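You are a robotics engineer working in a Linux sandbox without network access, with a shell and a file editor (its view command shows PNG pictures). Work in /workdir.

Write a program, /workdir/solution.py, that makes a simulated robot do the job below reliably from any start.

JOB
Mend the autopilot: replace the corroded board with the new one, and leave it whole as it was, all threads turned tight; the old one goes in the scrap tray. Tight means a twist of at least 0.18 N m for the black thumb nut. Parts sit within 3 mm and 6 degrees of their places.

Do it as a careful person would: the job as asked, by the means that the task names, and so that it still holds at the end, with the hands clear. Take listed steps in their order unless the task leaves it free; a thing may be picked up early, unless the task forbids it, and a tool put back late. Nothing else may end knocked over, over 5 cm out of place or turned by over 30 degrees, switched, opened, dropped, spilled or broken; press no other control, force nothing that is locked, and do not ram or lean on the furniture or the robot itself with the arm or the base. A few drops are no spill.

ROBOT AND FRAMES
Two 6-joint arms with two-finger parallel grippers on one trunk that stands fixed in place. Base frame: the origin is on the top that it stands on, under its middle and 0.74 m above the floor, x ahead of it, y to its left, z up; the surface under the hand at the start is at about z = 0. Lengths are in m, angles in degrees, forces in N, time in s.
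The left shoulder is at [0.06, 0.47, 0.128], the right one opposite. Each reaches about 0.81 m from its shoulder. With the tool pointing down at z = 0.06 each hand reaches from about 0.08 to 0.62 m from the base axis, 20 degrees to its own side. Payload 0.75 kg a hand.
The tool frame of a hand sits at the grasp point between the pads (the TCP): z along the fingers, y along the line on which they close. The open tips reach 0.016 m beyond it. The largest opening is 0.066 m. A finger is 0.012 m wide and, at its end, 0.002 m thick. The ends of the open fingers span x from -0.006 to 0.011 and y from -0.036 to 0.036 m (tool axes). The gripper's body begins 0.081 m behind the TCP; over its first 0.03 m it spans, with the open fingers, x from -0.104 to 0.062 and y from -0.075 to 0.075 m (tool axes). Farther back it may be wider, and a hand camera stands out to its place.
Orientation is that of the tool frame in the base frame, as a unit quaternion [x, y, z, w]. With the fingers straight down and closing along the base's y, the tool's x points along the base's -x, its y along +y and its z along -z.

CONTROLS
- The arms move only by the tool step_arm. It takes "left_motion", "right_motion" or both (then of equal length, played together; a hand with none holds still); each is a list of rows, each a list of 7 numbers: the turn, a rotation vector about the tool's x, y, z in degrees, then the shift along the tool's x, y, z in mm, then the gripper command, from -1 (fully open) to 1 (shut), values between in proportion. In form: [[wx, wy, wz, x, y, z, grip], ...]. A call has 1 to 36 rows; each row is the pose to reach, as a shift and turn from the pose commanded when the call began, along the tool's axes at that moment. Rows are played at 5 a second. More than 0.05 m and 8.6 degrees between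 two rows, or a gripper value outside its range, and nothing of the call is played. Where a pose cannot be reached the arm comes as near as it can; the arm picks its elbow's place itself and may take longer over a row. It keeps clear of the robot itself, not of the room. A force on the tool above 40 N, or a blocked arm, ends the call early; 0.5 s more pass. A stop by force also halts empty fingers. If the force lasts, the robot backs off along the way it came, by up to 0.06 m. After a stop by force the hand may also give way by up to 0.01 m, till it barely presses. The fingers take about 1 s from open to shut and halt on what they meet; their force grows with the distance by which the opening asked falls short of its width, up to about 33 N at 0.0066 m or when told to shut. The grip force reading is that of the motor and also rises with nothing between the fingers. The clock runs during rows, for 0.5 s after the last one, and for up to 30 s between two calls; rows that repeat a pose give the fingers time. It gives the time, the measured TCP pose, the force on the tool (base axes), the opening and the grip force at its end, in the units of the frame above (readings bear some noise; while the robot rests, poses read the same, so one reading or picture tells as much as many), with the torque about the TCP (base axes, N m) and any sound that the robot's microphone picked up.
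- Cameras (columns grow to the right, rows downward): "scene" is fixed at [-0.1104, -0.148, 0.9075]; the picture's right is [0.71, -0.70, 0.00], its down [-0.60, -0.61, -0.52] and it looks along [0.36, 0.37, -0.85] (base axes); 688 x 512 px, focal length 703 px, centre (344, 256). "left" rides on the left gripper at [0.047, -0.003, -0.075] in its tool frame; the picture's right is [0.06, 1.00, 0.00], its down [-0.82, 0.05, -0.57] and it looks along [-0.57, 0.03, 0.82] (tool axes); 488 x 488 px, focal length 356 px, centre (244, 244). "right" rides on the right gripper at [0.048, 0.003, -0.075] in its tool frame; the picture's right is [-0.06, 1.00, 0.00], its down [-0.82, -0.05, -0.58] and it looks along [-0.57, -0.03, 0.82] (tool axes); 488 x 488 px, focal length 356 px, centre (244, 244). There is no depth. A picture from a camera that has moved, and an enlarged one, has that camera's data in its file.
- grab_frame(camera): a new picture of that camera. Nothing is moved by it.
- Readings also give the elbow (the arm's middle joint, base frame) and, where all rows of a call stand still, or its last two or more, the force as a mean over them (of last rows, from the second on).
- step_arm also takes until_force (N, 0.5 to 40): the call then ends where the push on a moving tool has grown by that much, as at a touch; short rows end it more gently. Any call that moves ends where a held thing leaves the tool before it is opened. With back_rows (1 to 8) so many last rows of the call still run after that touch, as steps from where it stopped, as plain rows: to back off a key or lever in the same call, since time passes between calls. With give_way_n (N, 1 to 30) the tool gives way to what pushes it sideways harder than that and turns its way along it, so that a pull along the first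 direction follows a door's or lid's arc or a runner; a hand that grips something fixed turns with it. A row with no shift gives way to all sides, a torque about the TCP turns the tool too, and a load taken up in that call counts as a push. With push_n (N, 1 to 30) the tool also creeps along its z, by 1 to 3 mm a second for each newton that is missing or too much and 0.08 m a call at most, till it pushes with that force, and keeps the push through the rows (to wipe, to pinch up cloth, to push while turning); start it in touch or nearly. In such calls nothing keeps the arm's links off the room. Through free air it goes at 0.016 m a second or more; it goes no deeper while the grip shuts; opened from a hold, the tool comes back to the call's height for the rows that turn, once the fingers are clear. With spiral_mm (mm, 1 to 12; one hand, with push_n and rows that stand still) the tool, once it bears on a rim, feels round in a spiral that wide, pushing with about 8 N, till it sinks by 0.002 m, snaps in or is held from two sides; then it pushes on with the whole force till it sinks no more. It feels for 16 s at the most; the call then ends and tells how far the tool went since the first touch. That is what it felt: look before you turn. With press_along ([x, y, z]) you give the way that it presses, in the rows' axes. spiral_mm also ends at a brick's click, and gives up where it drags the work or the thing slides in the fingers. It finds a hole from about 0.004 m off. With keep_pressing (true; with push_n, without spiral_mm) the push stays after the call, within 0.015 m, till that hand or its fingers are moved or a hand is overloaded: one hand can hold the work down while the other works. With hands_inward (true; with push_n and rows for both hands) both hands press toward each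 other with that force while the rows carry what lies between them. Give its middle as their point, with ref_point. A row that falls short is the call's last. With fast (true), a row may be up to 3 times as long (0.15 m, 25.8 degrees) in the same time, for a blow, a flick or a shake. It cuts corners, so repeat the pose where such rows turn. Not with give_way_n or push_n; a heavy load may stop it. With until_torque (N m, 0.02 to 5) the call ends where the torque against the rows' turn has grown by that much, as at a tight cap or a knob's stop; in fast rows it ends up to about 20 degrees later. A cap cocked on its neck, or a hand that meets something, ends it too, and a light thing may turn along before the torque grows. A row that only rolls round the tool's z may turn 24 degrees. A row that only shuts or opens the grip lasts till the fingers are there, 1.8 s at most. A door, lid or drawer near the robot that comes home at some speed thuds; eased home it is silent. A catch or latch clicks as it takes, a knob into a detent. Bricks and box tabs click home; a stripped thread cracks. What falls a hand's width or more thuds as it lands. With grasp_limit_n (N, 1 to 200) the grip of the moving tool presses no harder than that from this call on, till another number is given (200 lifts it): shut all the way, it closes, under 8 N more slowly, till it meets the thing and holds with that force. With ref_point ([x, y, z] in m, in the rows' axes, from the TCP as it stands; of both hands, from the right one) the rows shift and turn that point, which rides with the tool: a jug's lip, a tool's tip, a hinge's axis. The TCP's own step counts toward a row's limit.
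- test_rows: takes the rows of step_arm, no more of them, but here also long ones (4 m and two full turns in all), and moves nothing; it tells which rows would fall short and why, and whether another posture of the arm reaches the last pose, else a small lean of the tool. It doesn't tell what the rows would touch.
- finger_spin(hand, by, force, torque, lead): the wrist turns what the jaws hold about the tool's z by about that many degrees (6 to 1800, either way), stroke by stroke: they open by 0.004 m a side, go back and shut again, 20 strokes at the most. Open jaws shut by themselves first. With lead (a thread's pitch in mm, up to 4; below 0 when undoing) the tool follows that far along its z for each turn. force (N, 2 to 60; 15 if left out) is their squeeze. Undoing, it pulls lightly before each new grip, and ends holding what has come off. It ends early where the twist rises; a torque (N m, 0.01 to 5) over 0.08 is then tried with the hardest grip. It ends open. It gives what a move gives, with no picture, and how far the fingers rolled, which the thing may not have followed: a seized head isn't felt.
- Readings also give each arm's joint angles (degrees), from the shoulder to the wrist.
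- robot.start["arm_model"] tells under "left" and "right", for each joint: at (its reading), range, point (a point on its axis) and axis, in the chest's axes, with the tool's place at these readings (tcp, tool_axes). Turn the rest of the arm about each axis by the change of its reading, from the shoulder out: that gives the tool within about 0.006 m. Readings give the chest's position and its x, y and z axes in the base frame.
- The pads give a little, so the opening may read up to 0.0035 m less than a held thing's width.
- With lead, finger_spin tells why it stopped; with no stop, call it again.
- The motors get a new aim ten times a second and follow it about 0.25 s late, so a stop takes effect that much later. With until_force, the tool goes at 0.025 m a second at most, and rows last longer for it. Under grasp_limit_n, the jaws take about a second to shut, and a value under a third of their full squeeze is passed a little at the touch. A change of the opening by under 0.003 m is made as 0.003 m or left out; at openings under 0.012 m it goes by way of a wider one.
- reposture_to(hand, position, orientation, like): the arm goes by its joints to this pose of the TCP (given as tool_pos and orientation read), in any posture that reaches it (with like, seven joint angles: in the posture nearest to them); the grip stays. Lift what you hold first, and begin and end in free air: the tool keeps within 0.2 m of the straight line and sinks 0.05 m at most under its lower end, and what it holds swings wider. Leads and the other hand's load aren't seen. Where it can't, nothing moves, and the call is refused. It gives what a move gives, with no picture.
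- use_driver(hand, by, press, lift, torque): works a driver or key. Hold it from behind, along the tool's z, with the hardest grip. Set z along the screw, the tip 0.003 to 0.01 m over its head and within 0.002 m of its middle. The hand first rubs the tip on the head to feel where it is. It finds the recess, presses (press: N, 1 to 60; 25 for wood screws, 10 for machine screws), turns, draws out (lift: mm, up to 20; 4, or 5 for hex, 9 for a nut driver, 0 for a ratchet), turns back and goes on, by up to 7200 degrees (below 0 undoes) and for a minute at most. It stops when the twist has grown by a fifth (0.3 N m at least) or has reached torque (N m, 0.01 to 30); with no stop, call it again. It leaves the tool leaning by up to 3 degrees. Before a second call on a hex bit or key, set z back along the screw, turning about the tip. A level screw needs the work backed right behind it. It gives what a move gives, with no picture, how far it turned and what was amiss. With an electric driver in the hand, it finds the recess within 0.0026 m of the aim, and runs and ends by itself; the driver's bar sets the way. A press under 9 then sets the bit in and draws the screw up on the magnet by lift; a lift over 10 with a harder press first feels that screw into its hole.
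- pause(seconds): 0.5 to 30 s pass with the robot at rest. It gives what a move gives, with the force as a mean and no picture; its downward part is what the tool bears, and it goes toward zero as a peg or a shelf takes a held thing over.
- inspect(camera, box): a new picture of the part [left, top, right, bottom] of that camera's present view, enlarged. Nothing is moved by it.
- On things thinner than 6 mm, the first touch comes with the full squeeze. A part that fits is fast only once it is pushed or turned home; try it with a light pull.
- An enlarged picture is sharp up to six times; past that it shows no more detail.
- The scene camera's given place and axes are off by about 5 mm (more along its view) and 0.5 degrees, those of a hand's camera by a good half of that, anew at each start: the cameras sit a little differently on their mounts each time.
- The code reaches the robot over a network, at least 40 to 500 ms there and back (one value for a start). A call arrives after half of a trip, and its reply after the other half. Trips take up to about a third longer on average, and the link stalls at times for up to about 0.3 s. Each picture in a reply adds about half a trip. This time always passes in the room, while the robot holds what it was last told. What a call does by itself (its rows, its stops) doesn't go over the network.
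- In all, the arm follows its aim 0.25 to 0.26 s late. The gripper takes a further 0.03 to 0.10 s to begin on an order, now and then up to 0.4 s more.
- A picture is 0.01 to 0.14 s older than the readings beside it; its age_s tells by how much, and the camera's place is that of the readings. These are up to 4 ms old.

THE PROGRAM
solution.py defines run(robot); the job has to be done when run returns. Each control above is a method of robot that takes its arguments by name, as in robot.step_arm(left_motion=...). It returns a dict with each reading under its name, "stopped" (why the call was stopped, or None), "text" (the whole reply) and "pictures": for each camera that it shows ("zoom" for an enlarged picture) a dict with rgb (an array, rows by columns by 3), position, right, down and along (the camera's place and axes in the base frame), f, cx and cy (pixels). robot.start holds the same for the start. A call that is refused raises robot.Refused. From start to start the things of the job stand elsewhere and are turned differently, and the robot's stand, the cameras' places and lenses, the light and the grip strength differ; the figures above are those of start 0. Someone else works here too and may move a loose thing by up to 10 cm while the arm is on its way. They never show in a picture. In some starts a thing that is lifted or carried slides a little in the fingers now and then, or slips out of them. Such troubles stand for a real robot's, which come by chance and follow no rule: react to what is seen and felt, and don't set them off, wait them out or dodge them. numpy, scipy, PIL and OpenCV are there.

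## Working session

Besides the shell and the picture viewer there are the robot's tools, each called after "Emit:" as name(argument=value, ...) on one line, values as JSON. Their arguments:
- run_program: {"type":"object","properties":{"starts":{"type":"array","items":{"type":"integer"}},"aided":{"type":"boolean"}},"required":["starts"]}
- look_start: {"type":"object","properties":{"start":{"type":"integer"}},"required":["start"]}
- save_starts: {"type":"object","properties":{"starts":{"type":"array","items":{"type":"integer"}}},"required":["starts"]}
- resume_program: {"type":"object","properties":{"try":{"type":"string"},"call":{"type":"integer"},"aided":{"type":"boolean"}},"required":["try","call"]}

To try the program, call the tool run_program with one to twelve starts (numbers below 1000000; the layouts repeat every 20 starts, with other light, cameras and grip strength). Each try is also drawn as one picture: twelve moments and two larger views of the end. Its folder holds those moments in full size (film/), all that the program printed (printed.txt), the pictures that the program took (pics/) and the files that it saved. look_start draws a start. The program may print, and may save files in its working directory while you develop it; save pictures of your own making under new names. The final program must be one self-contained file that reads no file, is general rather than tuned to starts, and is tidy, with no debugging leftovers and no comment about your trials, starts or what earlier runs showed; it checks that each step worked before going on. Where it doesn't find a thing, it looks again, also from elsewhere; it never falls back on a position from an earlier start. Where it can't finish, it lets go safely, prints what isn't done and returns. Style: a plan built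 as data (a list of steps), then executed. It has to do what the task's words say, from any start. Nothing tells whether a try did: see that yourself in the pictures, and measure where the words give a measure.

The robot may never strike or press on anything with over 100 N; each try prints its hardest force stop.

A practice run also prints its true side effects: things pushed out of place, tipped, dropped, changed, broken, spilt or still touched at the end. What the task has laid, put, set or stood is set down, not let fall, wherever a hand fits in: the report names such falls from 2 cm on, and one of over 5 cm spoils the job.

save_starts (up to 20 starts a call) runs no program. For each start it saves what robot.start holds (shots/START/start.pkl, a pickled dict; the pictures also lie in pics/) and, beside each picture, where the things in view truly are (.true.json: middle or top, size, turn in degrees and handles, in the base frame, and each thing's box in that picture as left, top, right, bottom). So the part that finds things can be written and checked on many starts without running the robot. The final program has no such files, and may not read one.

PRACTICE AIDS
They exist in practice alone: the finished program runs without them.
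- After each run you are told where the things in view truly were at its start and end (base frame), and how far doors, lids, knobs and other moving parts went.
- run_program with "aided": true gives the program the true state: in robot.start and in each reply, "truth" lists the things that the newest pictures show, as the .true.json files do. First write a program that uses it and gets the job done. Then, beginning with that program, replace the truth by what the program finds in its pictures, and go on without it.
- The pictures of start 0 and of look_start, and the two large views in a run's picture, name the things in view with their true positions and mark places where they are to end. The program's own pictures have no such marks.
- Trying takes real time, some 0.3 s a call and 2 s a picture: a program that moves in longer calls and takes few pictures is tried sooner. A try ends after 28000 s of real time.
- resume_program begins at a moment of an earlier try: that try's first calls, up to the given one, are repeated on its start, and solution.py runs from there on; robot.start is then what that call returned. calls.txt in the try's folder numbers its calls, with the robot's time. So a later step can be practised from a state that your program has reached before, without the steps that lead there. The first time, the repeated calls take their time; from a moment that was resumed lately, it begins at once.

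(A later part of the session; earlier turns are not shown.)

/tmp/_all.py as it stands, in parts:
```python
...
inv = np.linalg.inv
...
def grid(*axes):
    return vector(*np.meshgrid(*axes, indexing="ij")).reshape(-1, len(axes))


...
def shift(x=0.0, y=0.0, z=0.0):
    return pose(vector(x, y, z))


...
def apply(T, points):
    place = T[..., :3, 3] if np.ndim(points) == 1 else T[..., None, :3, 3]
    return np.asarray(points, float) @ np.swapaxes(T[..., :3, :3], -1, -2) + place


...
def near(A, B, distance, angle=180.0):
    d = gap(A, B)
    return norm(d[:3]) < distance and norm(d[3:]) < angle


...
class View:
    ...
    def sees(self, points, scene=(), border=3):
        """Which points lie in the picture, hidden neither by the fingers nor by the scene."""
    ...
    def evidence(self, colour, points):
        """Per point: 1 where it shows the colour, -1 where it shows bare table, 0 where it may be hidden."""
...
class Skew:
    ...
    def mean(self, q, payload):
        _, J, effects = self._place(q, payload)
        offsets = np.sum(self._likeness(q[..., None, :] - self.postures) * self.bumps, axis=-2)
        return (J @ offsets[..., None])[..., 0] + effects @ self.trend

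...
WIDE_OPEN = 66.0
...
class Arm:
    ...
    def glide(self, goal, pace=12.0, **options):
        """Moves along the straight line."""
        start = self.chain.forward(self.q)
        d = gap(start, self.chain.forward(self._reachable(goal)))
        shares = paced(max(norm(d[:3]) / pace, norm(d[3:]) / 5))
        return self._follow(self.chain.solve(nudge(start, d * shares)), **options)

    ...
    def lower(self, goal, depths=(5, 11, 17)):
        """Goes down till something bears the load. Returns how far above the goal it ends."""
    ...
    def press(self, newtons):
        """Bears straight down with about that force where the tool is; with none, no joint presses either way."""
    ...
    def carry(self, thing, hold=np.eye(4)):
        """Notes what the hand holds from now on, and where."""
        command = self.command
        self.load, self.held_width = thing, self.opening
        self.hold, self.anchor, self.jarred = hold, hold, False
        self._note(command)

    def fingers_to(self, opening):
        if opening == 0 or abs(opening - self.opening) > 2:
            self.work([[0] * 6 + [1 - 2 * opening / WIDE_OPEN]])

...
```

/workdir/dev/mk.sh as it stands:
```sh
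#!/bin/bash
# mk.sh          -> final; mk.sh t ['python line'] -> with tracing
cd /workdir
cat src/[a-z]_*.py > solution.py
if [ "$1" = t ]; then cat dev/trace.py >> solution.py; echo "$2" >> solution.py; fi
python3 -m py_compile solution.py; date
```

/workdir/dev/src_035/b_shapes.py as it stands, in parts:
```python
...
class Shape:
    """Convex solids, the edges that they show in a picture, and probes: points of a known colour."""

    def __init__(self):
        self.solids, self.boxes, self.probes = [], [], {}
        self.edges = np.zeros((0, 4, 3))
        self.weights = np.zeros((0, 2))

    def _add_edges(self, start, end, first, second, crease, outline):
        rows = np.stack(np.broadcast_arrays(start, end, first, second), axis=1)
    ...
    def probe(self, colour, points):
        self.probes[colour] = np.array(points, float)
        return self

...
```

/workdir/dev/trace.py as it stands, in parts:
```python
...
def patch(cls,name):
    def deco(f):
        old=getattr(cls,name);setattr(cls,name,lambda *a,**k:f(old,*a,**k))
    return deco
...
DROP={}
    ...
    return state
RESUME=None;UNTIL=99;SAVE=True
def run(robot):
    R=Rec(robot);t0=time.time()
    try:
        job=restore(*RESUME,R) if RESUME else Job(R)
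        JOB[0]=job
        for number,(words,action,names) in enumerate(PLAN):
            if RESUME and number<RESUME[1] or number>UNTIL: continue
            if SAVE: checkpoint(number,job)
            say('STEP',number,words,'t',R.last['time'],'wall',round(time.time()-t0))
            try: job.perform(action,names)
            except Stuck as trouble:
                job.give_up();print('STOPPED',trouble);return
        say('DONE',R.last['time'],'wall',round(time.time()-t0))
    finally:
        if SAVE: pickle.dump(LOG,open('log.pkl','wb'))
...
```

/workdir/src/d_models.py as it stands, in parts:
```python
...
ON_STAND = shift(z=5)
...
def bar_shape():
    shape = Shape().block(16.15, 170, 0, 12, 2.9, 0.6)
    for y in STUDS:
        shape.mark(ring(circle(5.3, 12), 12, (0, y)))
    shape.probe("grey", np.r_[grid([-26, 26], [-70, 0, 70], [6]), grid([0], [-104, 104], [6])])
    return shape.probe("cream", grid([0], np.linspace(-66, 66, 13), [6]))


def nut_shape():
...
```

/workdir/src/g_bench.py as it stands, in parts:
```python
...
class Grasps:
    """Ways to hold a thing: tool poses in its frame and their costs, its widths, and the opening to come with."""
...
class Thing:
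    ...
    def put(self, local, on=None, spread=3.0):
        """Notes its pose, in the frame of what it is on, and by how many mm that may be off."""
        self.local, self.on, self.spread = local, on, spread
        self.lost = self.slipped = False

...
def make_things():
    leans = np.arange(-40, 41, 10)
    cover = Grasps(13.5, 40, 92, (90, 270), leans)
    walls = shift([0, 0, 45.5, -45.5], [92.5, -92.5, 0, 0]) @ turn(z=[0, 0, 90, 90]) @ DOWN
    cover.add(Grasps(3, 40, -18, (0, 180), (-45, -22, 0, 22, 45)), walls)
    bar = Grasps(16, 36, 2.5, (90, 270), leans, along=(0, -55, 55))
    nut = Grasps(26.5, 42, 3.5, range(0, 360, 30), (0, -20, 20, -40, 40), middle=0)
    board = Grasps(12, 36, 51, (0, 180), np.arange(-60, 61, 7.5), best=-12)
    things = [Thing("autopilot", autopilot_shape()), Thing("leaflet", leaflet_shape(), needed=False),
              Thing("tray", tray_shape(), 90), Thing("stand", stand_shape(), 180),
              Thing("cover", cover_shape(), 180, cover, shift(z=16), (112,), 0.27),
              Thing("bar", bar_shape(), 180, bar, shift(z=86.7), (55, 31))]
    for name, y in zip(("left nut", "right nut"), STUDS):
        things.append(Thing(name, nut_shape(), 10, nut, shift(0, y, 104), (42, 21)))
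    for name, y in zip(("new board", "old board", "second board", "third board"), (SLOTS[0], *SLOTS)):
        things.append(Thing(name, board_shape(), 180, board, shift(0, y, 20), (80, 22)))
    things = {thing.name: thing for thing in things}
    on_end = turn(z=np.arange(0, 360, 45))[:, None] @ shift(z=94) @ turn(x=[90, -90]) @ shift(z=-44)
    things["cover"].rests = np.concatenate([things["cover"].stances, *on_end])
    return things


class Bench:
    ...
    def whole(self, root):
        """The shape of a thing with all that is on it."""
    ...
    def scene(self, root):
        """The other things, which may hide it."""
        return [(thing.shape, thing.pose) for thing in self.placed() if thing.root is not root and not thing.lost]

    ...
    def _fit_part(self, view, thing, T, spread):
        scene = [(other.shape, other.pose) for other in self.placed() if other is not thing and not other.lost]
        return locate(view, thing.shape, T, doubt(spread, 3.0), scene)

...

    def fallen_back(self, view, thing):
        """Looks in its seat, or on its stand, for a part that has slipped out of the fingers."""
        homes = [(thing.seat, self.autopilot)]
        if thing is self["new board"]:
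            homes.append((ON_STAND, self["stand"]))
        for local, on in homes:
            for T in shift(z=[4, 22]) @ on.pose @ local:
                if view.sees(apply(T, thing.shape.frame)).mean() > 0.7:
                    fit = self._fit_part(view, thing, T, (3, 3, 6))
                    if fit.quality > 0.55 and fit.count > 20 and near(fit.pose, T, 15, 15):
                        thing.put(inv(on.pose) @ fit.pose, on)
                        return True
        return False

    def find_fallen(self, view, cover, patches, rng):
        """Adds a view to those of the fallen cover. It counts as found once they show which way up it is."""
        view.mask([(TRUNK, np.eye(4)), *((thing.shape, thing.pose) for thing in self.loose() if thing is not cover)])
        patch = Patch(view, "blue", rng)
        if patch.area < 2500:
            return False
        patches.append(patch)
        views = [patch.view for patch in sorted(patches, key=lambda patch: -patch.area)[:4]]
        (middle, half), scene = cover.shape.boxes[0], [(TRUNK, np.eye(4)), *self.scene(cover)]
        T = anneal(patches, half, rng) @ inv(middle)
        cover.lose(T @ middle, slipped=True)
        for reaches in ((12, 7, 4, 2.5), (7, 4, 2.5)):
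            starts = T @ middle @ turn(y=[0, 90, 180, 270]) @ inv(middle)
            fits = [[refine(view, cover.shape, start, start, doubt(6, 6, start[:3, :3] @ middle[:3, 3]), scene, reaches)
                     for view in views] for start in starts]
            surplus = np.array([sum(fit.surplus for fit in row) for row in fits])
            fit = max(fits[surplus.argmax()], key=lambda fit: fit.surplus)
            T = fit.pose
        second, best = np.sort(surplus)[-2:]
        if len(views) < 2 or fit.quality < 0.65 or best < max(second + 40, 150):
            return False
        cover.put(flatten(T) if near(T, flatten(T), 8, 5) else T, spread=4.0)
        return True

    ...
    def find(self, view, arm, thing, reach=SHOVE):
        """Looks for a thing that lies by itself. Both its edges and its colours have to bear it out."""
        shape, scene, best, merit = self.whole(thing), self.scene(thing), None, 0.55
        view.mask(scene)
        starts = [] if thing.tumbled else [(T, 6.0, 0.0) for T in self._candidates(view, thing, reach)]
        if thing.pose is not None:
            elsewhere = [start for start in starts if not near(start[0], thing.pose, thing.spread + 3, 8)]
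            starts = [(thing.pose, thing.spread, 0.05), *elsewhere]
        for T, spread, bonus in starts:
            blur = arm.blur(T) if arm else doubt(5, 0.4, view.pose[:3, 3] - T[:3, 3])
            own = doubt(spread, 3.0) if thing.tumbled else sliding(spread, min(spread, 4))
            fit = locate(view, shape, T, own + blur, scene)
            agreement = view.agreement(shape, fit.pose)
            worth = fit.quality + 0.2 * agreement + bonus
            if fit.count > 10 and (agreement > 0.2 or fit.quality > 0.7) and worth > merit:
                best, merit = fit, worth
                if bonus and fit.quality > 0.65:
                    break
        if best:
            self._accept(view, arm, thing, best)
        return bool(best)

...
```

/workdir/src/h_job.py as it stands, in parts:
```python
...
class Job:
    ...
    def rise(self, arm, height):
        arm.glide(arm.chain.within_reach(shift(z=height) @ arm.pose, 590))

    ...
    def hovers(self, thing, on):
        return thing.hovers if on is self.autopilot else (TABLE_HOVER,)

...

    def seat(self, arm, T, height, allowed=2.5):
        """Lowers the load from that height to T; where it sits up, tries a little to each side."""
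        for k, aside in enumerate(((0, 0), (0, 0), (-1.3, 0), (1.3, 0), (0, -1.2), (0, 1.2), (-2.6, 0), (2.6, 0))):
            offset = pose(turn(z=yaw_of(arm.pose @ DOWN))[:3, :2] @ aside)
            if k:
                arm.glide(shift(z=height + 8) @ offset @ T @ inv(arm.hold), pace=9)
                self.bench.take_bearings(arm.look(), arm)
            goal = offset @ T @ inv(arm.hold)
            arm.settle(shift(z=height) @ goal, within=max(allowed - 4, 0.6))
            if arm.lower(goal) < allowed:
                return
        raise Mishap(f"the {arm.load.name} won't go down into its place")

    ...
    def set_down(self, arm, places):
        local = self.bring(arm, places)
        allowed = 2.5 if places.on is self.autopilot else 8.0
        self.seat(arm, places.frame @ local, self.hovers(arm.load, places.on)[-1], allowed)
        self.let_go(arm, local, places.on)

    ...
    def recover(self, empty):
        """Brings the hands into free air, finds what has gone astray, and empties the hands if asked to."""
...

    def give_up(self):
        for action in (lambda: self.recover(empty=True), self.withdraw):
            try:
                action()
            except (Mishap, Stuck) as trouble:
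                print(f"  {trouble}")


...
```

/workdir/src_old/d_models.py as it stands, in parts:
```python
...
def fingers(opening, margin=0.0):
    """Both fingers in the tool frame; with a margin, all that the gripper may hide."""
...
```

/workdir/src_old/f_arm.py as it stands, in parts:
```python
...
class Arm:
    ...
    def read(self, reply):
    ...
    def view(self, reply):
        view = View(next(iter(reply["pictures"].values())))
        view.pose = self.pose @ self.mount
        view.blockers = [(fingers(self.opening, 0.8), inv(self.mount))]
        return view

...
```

```bash
cd /workdir && python3 - <<'EOF'
def sub(p,*pairs):
    s=open(p).read()
    for old,new in pairs:
        assert s.count(old)==1,(p,old,s.count(old));s=s.replace(old,new)
    open(p,'w').write(s)
sub('src/d_models.py',("""    shape.probe("grey", np.r_[grid([-26, 26], [-70, 0, 70], [6]), grid([0], [-104, 104], [6])])
    return shape.probe("cream", grid([0], np.linspace(-66, 66, 13), [6]))
""","""    shape.probe("cream", grid([0], np.linspace(-66, 66, 13), [6]))
    return shape.probe("grey", np.r_[grid([-26, 26], [-70, 0, 70], [6]), grid([0], [-104, 104], [6])])
"""))
sub('src/b_shapes.py',('''"""Convex solids, the edges that they show in a picture, and probes: points of a known colour."""''',
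'''"""Convex solids, the edges that they show in a picture, and probes: points of a known colour, its own first."""'''))
s=open('src/g_bench.py').read()
old=s[s.index("    def fallen_back("):s.index("    def find_fallen(")]
new='''    def fallen_back(self, view, thing):
        """Looks in and round its seat, or on its stand, for a part that has slipped out of the fingers."""
        homes = [(thing.seat, self.autopilot)]
        if thing is self["new board"]:
            homes.append((ON_STAND, self["stand"]))
        colour, probes = next(iter(thing.shape.probes.items()))
        for local, on in homes:
            for height, spread in ((4, (3, 3, 6)), (22, (3, 3, 6)), (4, (12, 16, 3))):
                T = shift(z=height) @ on.pose @ local
                if view.sees(apply(T, thing.shape.frame)).mean() > 0.7:
                    fit = self._fit_part(view, thing, T, spread)
                    coloured = np.mean(view.evidence(colour, apply(fit.pose, probes)) > 0)
                    if fit.quality > 0.55 and fit.count > 20 and coloured > 0.3 and near(fit.pose, T, 50, 15):
                        thing.put(inv(on.pose) @ fit.pose, on)
                        return True
        return False

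'''
sub('src/g_bench.py',(old,new),("Grasps(16, 36, 2.5, (90, 270), leans, along=(0, -55, 55))","Grasps(16, 28, 2.5, (90, 270), leans, along=(0, -55, 55, -75, 75))"),
("""        shape, scene, best, merit = self.whole(thing), self.scene(thing), None, 0.55
""","""        shape, scene, best, merit = self.whole(thing), self.scene(thing), None, 0.68 if thing.slipped else 0.55
"""))
sub('src/h_job.py',("""    def seat(self, arm, T, height, allowed=2.5):
        \"\"\"Lowers the load from that height to T; where it sits up, tries a little to each side.\"\"\"
""","""    def seat(self, arm, T, height, allowed, easing=0.0):
        \"\"\"Lowers the load from that height to T; where it sits up more than allowed, tries a little to each side.\"\"\"
"""),("if arm.lower(goal) < allowed:","if arm.lower(goal) < allowed + k * easing:"),
("""        allowed = 2.5 if places.on is self.autopilot else 8.0
        self.seat(arm, places.frame @ local, self.hovers(arm.load, places.on)[-1], allowed)
""","""        allowed, easing = (2.5, 0.0) if places.on is self.autopilot else (8.0, 5.0)
        self.seat(arm, places.frame @ local, self.hovers(arm.load, places.on)[-1], allowed, easing)
"""),
("""    def give_up(self):
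        for action in (lambda: self.recover(empty=True), self.withdraw):
""","""    def let_down(self):
        \"\"\"Lowers what a hand still holds straight down till it is borne, and lets go of it there.\"\"\"
        for arm in self.arms:
            if arm.load:
                goal = shift(z=-apply(arm.pose @ arm.hold, arm.load.shape.frame)[:, 2].min()) @ arm.pose
                arm.glide(shift(z=90) @ goal)
                arm.lower(goal, depths=(5, 20, 40))
                arm.press(0)
                arm.carry(None)
                arm.fingers_to(WIDE_OPEN)
                self.rise(arm, 100)

    def give_up(self):
        for action in (lambda: self.recover(empty=True), self.withdraw, self.let_down, self.withdraw):
"""))
EOF
grep -h "find.*True" runs/03[2-8]*/trace.txt | wc -l; for d in runs/03[1-8]*; do grep -A30 "PRINT.*slipped" $d/trace.txt | grep -m1 "find \(bar\|left nut\|right nut\) \(left\|right\|scene\) True\|STEP" | grep find | cut -c1-190; done
```

```text
1721
[144]   find bar right True 0.68,0.58/101 0.60,0.25/90 agr 1.00 [ 398.7 -359.1    0. ] 0 moved [-1.9 -0.2  0.4] 
[56]   find left nut right True 0.87,0.75/29 agr 1.00 [189.4 -29.9   0. ] 120 moved [0.2 0.5 0.1] 
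[154]   find bar right True 0.83,0.81/196 agr 1.00 [ 100.1 -118.4    0. ] -45 moved [ 0.1  1.6 -0. ] 
[140]   find bar left True 0.36,0.08/54 0.62,0.52/63 0.39,0.10/58 0.60,0.49/61 agr 0.67 [424.3 117.6   0. ] -1 moved [-31.3 -78.8  -0.8] err [-0.  -0.9  0. ] yaw 0 tilt 0
[141]   find bar right True 0.31,0.16/43 0.64,0.38/86 0.64,0.39/86 0.65,0.17/70 agr 0.38 [397.5 -80.9   0. ] 13 moved [14.1 70.6 12.3] err [ 6.9  2.9 -2. ] yaw -0 tilt 90
[140]   find bar right True 0.54,0.51/77 0.54,0.52/77 0.54,0.51/76 0.41,0.14/55 agr 0.75 [296.9 -96.8   0. ] 8 moved [35.2  9.   7.7] err [ 0.4 -0.9  0. ] yaw -0 tilt 0
[144]   find bar right True 0.11,0.11/13 0.82,0.50/85 0.82,0.48/83 0.73,0.20/60 agr 0.75 [ 416.8 -103.6    0. ] -39 moved [ 74.3  66.6 -39.2] err [ 1.4  0.8 -0. ] yaw 0 tilt 0
[144]   find bar left True 0.37,0.20/53 0.59,0.41/96 0.54,0.16/91 0.37,0.16/47 agr 0.50 [464.3  83.9   0. ] -16 moved [ 41.5 -74.  -15.2] err [ 2.8 -0.9 -2. ] yaw 0 tilt 90
[144]   find bar left True 0.25,0.06/33 0.82,0.54/100 0.70,0.16/90 0.72,0.16/92 agr 1.00 [131.8 168.8   0. ] -3 moved [-107.4   12.1   -2.9] err [-0.2  0.4  0. ] yaw -0 tilt 0
[140]   find bar left True 0.07,0.07/8 0.86,0.59/129 0.64,0.11/99 0.36,0.31/38 agr 0.77 [230.5 121.3   0. ] -77 moved [-47.2 -63.1 -76.7] err [-0.3 -1.9 -3. ] yaw 0 tilt 2
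[147]   find bar left True 0.09,0.12/4 0.41,0.38/16 0.27,0.22/15 0.51,0.47/20 agr 0.46 [ 357.5 -148.9    0. ] -8 moved [ 94.  -62.2  -9.5] err [  65.2 -115.2  -86. ] yaw -8 tilt 0
[145]   find bar right True 0.22,0.20/30 0.59,0.55/78 0.59,0.53/77 0.58,0.50/76 agr 0.62 [291.7  -6.3   0. ] -1 moved [63.1 34.  -0.3] err [-0.1  0.8  0. ] yaw -1 tilt 0
[152]   find bar right True 0.82,0.79/203 agr 1.00 [130.1   1.2   0. ] 0 moved [ 0.1  1.2 -0.1] err [-0.4  0.2  0. ] yaw -0 tilt 0
```

```bash
cd /workdir && sed -i 's/0.68 if thing.slipped else 0.55/0.63 if thing.slipped else 0.55/' src/g_bench.py && bash dev/mk.sh t 'DROP={"left nut":1,"right nut":2};ROWS=(1,12);TRIES=5' && awk 'length>120{print FILENAME": "FNR}' src/*.py
```

```text
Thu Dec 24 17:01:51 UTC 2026
```

```bash
cd /workdir && sed -i 's/if RESUME and number<RESUME\[1\] or number>UNTIL: continue/if RESUME and number<RESUME[1] or number>UNTIL or ONLY and number not in ONLY: continue/; s/^RESUME=None;UNTIL=99;SAVE=True/RESUME=None;UNTIL=99;SAVE=True;ONLY=()/' dev/trace.py && bash dev/mk.sh t 'DROP={"left nut":1};ROWS=(1,12);TRIES=4;ONLY={0,1,2,14,15}'
```

```text
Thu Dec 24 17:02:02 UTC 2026
```

Emit:
run_program(starts=[200,201,202,203,204,205,206,207,208,209], aided=true)

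```text
start 200: the program ran to its end; ended at 320 s after 128 calls; force stops 0; side effects: none; picture: runs/039_start200/film.png
truly, at the start (base frame, m): autopilot cover middle [0.36, 0.05, 0.07], turned -90.0 degrees; new board middle [0.283, -0.166, 0.038], turned -73.0 degrees; black thumb nut middle [0.36, 0.126, 0.112], turned -90.0 degrees; black thumb nut middle [0.36, -0.026, 0.112], turned -90.0 degrees; scrap tray top [0.276, 0.384, 0.004], turned -70.0 degrees; board stand middle [0.283, -0.166, 0.008], turned -73.0 degrees; scrap tray middle [0.276, 0.384, 0.018], turned -70.0 degrees; leaflet middle [0.602, 0.049, 0.133], turned -109.0 degrees
truly, at the end (base frame, m): autopilot cover middle [0.36, 0.05, 0.07], turned -90.0 degrees; new board middle [0.283, -0.166, 0.038], turned -73.0 degrees; black thumb nut middle [0.36, 0.126, 0.112], turned 87.0 degrees; black thumb nut middle [0.36, -0.026, 0.112], turned -90.0 degrees; scrap tray top [0.276, 0.384, 0.004], turned -70.0 degrees; scrap tray middle [0.276, 0.384, 0.018], turned -70.0 degrees; board stand middle [0.283, -0.166, 0.008], turned -73.0 degrees
[48]   the left nut slipped out of the fingers

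start 201: the program ran to its end; ended at 379 s after 114 calls; force stops 0; side effects: pilot nut on the floor; picture: runs/039_start201/film.png
truly, at the start (base frame, m): autopilot cover middle [0.31, 0.0, 0.07], turned -90.0 degrees; new board middle [0.241, -0.271, 0.038], turned -101.0 degrees; black thumb nut middle [0.31, 0.076, 0.112], turned -90.0 degrees; black thumb nut middle [0.31, -0.076, 0.112], turned -90.0 degrees; scrap tray top [0.133, 0.239, 0.004], turned -66.0 degrees; leaflet middle [0.52, -0.122, 0.133], turned -77.0 degrees; board stand middle [0.241, -0.271, 0.008], turned -101.0 degrees; scrap tray middle [0.133, 0.239, 0.018], turned -66.0 degrees
truly, at the end (base frame, m): autopilot cover middle [0.31, 0.0, 0.07], turned -90.0 degrees; new board middle [0.241, -0.271, 0.038], turned -101.0 degrees; black thumb nut middle [0.31, -0.076, 0.112], turned -90.0 degrees; scrap tray top [0.133, 0.239, 0.004], turned -66.0 degrees; board stand middle [0.241, -0.271, 0.008], turned -101.0 degrees; scrap tray middle [0.133, 0.239, 0.018], turned -66.0 degrees; leaflet middle [0.52, -0.122, 0.133], turned -77.0 degrees
[48]   the left nut slipped out of the fingers
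[114]   the left nut is nowhere to be seen
[114] STOPPED the left nut is nowhere to be seen

start 202: the program ran to its end; ended at 313 s after 129 calls; force stops 0; side effects: none; picture: runs/039_start202/film.png
truly, at the start (base frame, m): autopilot cover middle [0.36, 0.0, 0.07], turned -90.0 degrees; new board middle [0.339, -0.262, 0.038], turned -82.0 degrees; black thumb nut middle [0.36, 0.076, 0.112], turned -90.0 degrees; black thumb nut middle [0.36, -0.076, 0.112], turned -90.0 degrees; scrap tray top [0.38, 0.314, 0.004], turned -67.0 degrees; board stand middle [0.339, -0.262, 0.008], turned -82.0 degrees; scrap tray middle [0.38, 0.314, 0.018], turned -67.0 degrees; leaflet middle [0.666, 0.104, 0.133], turned -97.0 degrees
truly, at the end (base frame, m): autopilot cover middle [0.36, 0.0, 0.07], turned -90.0 degrees; new board middle [0.339, -0.262, 0.038], turned -82.0 degrees; black thumb nut middle [0.36, 0.076, 0.112], turned 52.0 degrees; black thumb nut middle [0.36, -0.076, 0.112], turned -90.0 degrees; scrap tray top [0.38, 0.314, 0.004], turned -67.0 degrees; scrap tray middle [0.38, 0.314, 0.018], turned -67.0 degrees; board stand middle [0.339, -0.262, 0.008], turned -82.0 degrees
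[48]   the left nut slipped out of the fingers

start 203: the program ran to its end; ended at 360 s after 118 calls; force stops 0; side effects: none; picture: runs/039_start203/film.png
truly, at the start (base frame, m): autopilot cover middle [0.31, 0.0, 0.07], turned -90.0 degrees; new board middle [0.175, -0.212, 0.038], turned -115.0 degrees; black thumb nut middle [0.31, 0.076, 0.112], turned -90.0 degrees; black thumb nut middle [0.31, -0.076, 0.112], turned -90.0 degrees; scrap tray top [0.153, 0.261, 0.004], turned -97.0 degrees; leaflet middle [0.572, -0.05, 0.133], turned -89.0 degrees; board stand middle [0.175, -0.212, 0.008], turned -115.0 degrees; scrap tray middle [0.153, 0.261, 0.018], turned -97.0 degrees
truly, at the end (base frame, m): autopilot cover middle [0.31, 0.0, 0.07], turned -90.0 degrees; new board middle [0.175, -0.212, 0.038], turned -115.0 degrees; black thumb nut middle [0.283, 0.034, 0.112], turned -34.0 degrees; black thumb nut middle [0.31, -0.076, 0.112], turned -90.0 degrees; scrap tray top [0.153, 0.261, 0.004], turned -97.0 degrees; scrap tray middle [0.153, 0.261, 0.018], turned -97.0 degrees; board stand middle [0.175, -0.212, 0.008], turned -115.0 degrees
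[50]   the left nut slipped out of the fingers
[118]   the left nut is nowhere to be seen
[118] STOPPED the left nut is nowhere to be seen

start 204: the program ran to its end; ended at 322 s after 130 calls; force stops 0; side effects: none; picture: runs/039_start204/film.png
truly, at the start (base frame, m): autopilot cover middle [0.36, 0.05, 0.07], turned -90.0 degrees; new board middle [0.288, -0.207, 0.038], turned -73.0 degrees; black thumb nut middle [0.36, 0.126, 0.112], turned -90.0 degrees; black thumb nut middle [0.36, -0.026, 0.112], turned -90.0 degrees; scrap tray top [0.247, 0.332, 0.004], turned -119.0 degrees; scrap tray middle [0.247, 0.332, 0.018], turned -119.0 degrees; board stand middle [0.288, -0.207, 0.008], turned -73.0 degrees; leaflet middle [0.587, 0.119, 0.133], turned -103.0 degrees
truly, at the end (base frame, m): autopilot cover middle [0.36, 0.05, 0.07], turned -90.0 degrees; new board middle [0.288, -0.207, 0.038], turned -73.0 degrees; black thumb nut middle [0.36, 0.126, 0.112], turned 75.0 degrees; black thumb nut middle [0.36, -0.026, 0.112], turned -90.0 degrees; scrap tray top [0.247, 0.332, 0.004], turned -119.0 degrees; scrap tray middle [0.247, 0.332, 0.018], turned -119.0 degrees; board stand middle [0.288, -0.207, 0.008], turned -73.0 degrees
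[48]   the left nut slipped out of the fingers

start 205: the program ran to its end; ended at 373 s after 117 calls; force stops 0; side effects: pilot nut on the floor; picture: runs/039_start205/film.png
truly, at the start (base frame, m): autopilot cover middle [0.36, 0.15, 0.07], turned -90.0 degrees; new board middle [0.271, -0.071, 0.038], turned -75.0 degrees; black thumb nut middle [0.36, 0.226, 0.112], turned -90.0 degrees; black thumb nut middle [0.36, 0.074, 0.112], turned -90.0 degrees; scrap tray top [0.253, 0.368, 0.004], turned -116.0 degrees; scrap tray middle [0.253, 0.368, 0.018], turned -116.0 degrees; leaflet middle [0.672, 0.186, 0.133], turned -82.0 degrees
truly, at the end (base frame, m): autopilot cover middle [0.36, 0.15, 0.07], turned -90.0 degrees; new board middle [0.271, -0.071, 0.038], turned -75.0 degrees; black thumb nut middle [0.36, 0.074, 0.112], turned -90.0 degrees; scrap tray top [0.253, 0.368, 0.004], turned -116.0 degrees; scrap tray middle [0.253, 0.368, 0.018], turned -116.0 degrees; board stand middle [0.271, -0.071, 0.008], turned -75.0 degrees
[52]   the left nut slipped out of the fingers
[117]   the left nut is nowhere to be seen
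[117] STOPPED the left nut is nowhere to be seen

start 206: the program ran to its end; ended at 343 s after 127 calls; force stops 0; side effects: none; picture: runs/039_start206/film.png
truly, at the start (base frame, m): autopilot cover middle [0.31, 0.0, 0.07], turned -90.0 degrees; new board middle [0.238, -0.186, 0.038], turned -120.0 degrees; black thumb nut middle [0.31, 0.076, 0.112], turned -90.0 degrees; black thumb nut middle [0.31, -0.076, 0.112], turned -90.0 degrees; scrap tray top [0.215, 0.227, 0.004], turned -79.0 degrees; board stand middle [0.238, -0.186, 0.008], turned -120.0 degrees; scrap tray middle [0.215, 0.227, 0.018], turned -79.0 degrees; leaflet middle [0.584, -0.098, 0.133], turned -95.0 degrees
truly, at the end (base frame, m): autopilot cover middle [0.31, 0.0, 0.07], turned -90.0 degrees; new board middle [0.238, -0.186, 0.038], turned -120.0 degrees; black thumb nut middle [0.31, 0.076, 0.112], turned 126.0 degrees; black thumb nut middle [0.31, -0.076, 0.112], turned -90.0 degrees; scrap tray top [0.215, 0.227, 0.004], turned -79.0 degrees; scrap tray middle [0.215, 0.227, 0.018], turned -79.0 degrees; board stand middle [0.238, -0.186, 0.008], turned -120.0 degrees
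[48]   the left nut slipped out of the fingers

start 207: the program ran to its end; ended at 340 s after 140 calls; force stops 0; side effects: none; picture: runs/039_start207/film.png
truly, at the start (base frame, m): autopilot cover middle [0.21, -0.1, 0.07], turned -90.0 degrees; new board middle [0.05, -0.274, 0.038], turned -83.0 degrees; black thumb nut middle [0.21, -0.024, 0.112], turned -90.0 degrees; black thumb nut middle [0.21, -0.176, 0.112], turned -90.0 degrees; scrap tray top [0.187, 0.279, 0.004], turned -102.0 degrees; leaflet middle [0.472, -0.099, 0.133], turned -78.0 degrees; scrap tray middle [0.187, 0.279, 0.018], turned -102.0 degrees
truly, at the end (base frame, m): autopilot cover middle [0.21, -0.1, 0.07], turned -90.0 degrees; new board middle [0.05, -0.274, 0.038], turned -83.0 degrees; black thumb nut middle [0.21, -0.024, 0.112], turned 38.0 degrees; black thumb nut middle [0.21, -0.176, 0.112], turned -90.0 degrees; scrap tray top [0.187, 0.279, 0.004], turned -102.0 degrees; scrap tray middle [0.187, 0.279, 0.018], turned -102.0 degrees; board stand middle [0.05, -0.274, 0.008], turned -83.0 degrees; leaflet middle [0.472, -0.099, 0.133], turned -78.0 degrees
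[48]   the left nut slipped out of the fingers

start 208: the program ran to its end; ended at 416 s after 159 calls; force stops 0; side effects: none; picture: runs/039_start208/film.png
truly, at the start (base frame, m): autopilot cover middle [0.31, 0.0, 0.07], turned -90.0 degrees; new board middle [0.155, -0.147, 0.038], turned -71.0 degrees; black thumb nut middle [0.31, 0.076, 0.112], turned -90.0 degrees; black thumb nut middle [0.31, -0.076, 0.112], turned -90.0 degrees; scrap tray top [0.097, 0.251, 0.004], turned -95.0 degrees; board stand middle [0.155, -0.147, 0.008], turned -71.0 degrees; scrap tray middle [0.097, 0.251, 0.018], turned -95.0 degrees; leaflet middle [0.583, 0.085, 0.133], turned -96.0 degrees
truly, at the end (base frame, m): autopilot cover middle [0.31, 0.0, 0.07], turned -90.0 degrees; new board middle [0.155, -0.147, 0.038], turned -71.0 degrees; black thumb nut middle [0.132, -0.017, 0.008], turned -134.0 degrees; black thumb nut middle [0.31, -0.076, 0.112], turned -90.0 degrees; scrap tray top [0.097, 0.251, 0.004], turned -95.0 degrees; scrap tray middle [0.097, 0.251, 0.018], turned -95.0 degrees; board stand middle [0.155, -0.147, 0.008], turned -71.0 degrees
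[48]   the left nut slipped out of the fingers
[92]   the left nut hasn't caught its thread
[106]   the left nut hasn't caught its thread
[136]   the left nut hasn't caught its thread
[148]   the left nut hasn't caught its thread
[159] STOPPED 4 tries have failed

start 209: the program ran to its end; ended at 312 s after 128 calls; force stops 0; side effects: none; picture: runs/039_start209/film.png
truly, at the start (base frame, m): autopilot cover middle [0.31, 0.0, 0.07], turned -90.0 degrees; new board middle [0.306, -0.288, 0.038], turned -122.0 degrees; black thumb nut middle [0.31, 0.076, 0.112], turned -90.0 degrees; black thumb nut middle [0.31, -0.076, 0.112], turned -90.0 degrees; scrap tray top [0.279, 0.352, 0.004], turned -111.0 degrees; board stand middle [0.306, -0.288, 0.008], turned -122.0 degrees; leaflet middle [0.569, 0.095, 0.133], turned -97.0 degrees; scrap tray middle [0.279, 0.352, 0.018], turned -111.0 degrees
truly, at the end (base frame, m): autopilot cover middle [0.31, 0.0, 0.07], turned -90.0 degrees; new board middle [0.306, -0.288, 0.038], turned -122.0 degrees; black thumb nut middle [0.31, 0.076, 0.112], turned 134.0 degrees; black thumb nut middle [0.31, -0.076, 0.112], turned -90.0 degrees; scrap tray top [0.279, 0.352, 0.004], turned -111.0 degrees; scrap tray middle [0.279, 0.352, 0.018], turned -111.0 degrees; board stand middle [0.306, -0.288, 0.008], turned -122.0 degrees
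[49]   the left nut slipped out of the fingers
```

```bash
cd /workdir && for d in runs/039*; do echo $(basename $d) $(grep -h FORCED $d/trace.txt | cut -c1-200); done; grep -A8 "FORCED drop" runs/039_start203/trace.txt | cut -c1-170
```

```text
039_start200 [47] FORCED drop left nut row 8 at [330.8 90.4 168.9]
039_start201 [47] FORCED drop left nut row 4 at [287.8 64.2 212.1]
039_start202 [47] FORCED drop left nut row 11 at [330.6 48.3 186.1]
039_start203 [49] FORCED drop left nut row 9 at [256.1 12.1 178.5]
039_start204 [47] FORCED drop left nut row 11 at [311.5 99.6 159.5]
039_start205 [51] FORCED drop left nut row 4 at [335.2 251.5 224.7]
039_start206 [47] FORCED drop left nut row 7 at [271.2 25.7 186.6]
039_start207 [47] FORCED drop left nut row 3 at [214. -3.5 172.8]
039_start208 [47] FORCED drop left nut row 6 at [339.9 119.6 162.6]
039_start209 [48] FORCED drop left nut row 5 at [288. 48.8 202.2]
[49] FORCED drop left nut row 9 at [256.1  12.1 178.5]
[50] PRINT   the left nut slipped out of the fingers
[56]   bearings left True 0.79,0.71/437 [-1.  -1.  -0.1 -0.1  0.1 -0. ] at [228.7  76.7 289.2]
[56]   fallen back left nut False 0.20,0.15/9 0.17,0.14/8 0.79,0.65/34
[56]   find left nut left False 0.40,0.28/4 0.00,0.07/0
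[58]   bearings left True 0.80,0.80/407 [-0.4 -0.5 -0.6  0.  -0.3 -0.1] at [179.3  39.2 290.4]
[58]   fallen back left nut False 0.17,0.19/7 0.27,0.20/10 0.79,0.70/30
[58]   find left nut left False 0.58,0.39/7
[60]   bearings left True 0.82,0.79/225 [-0.  -0.   0.1 -0.   0.   0.1] at [290.   86.4 289.6]
```

```bash
cd /workdir && sed -i 's/and near(fit.pose, T, 50, 15):/and near(fit.pose, T, 80, 15):/' src/g_bench.py && cat >> dev/trace.py <<'EOF'
ALT=None
@patch(Job,'__init__')
def _(old,s,robot):
    old(s,robot)
    if ALT: DROP.update(ALT[int(abs(robot.start['left_tool_pos'][0])*1e4)%len(ALT)])
EOF
bash dev/mk.sh t 'ALT=[{"bar":1},{"bar":2}];ROWS=(2,12);TRIES=5;ONLY={0,1,2,3,4,5,6,11}'
```

```text
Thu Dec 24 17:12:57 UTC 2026
```

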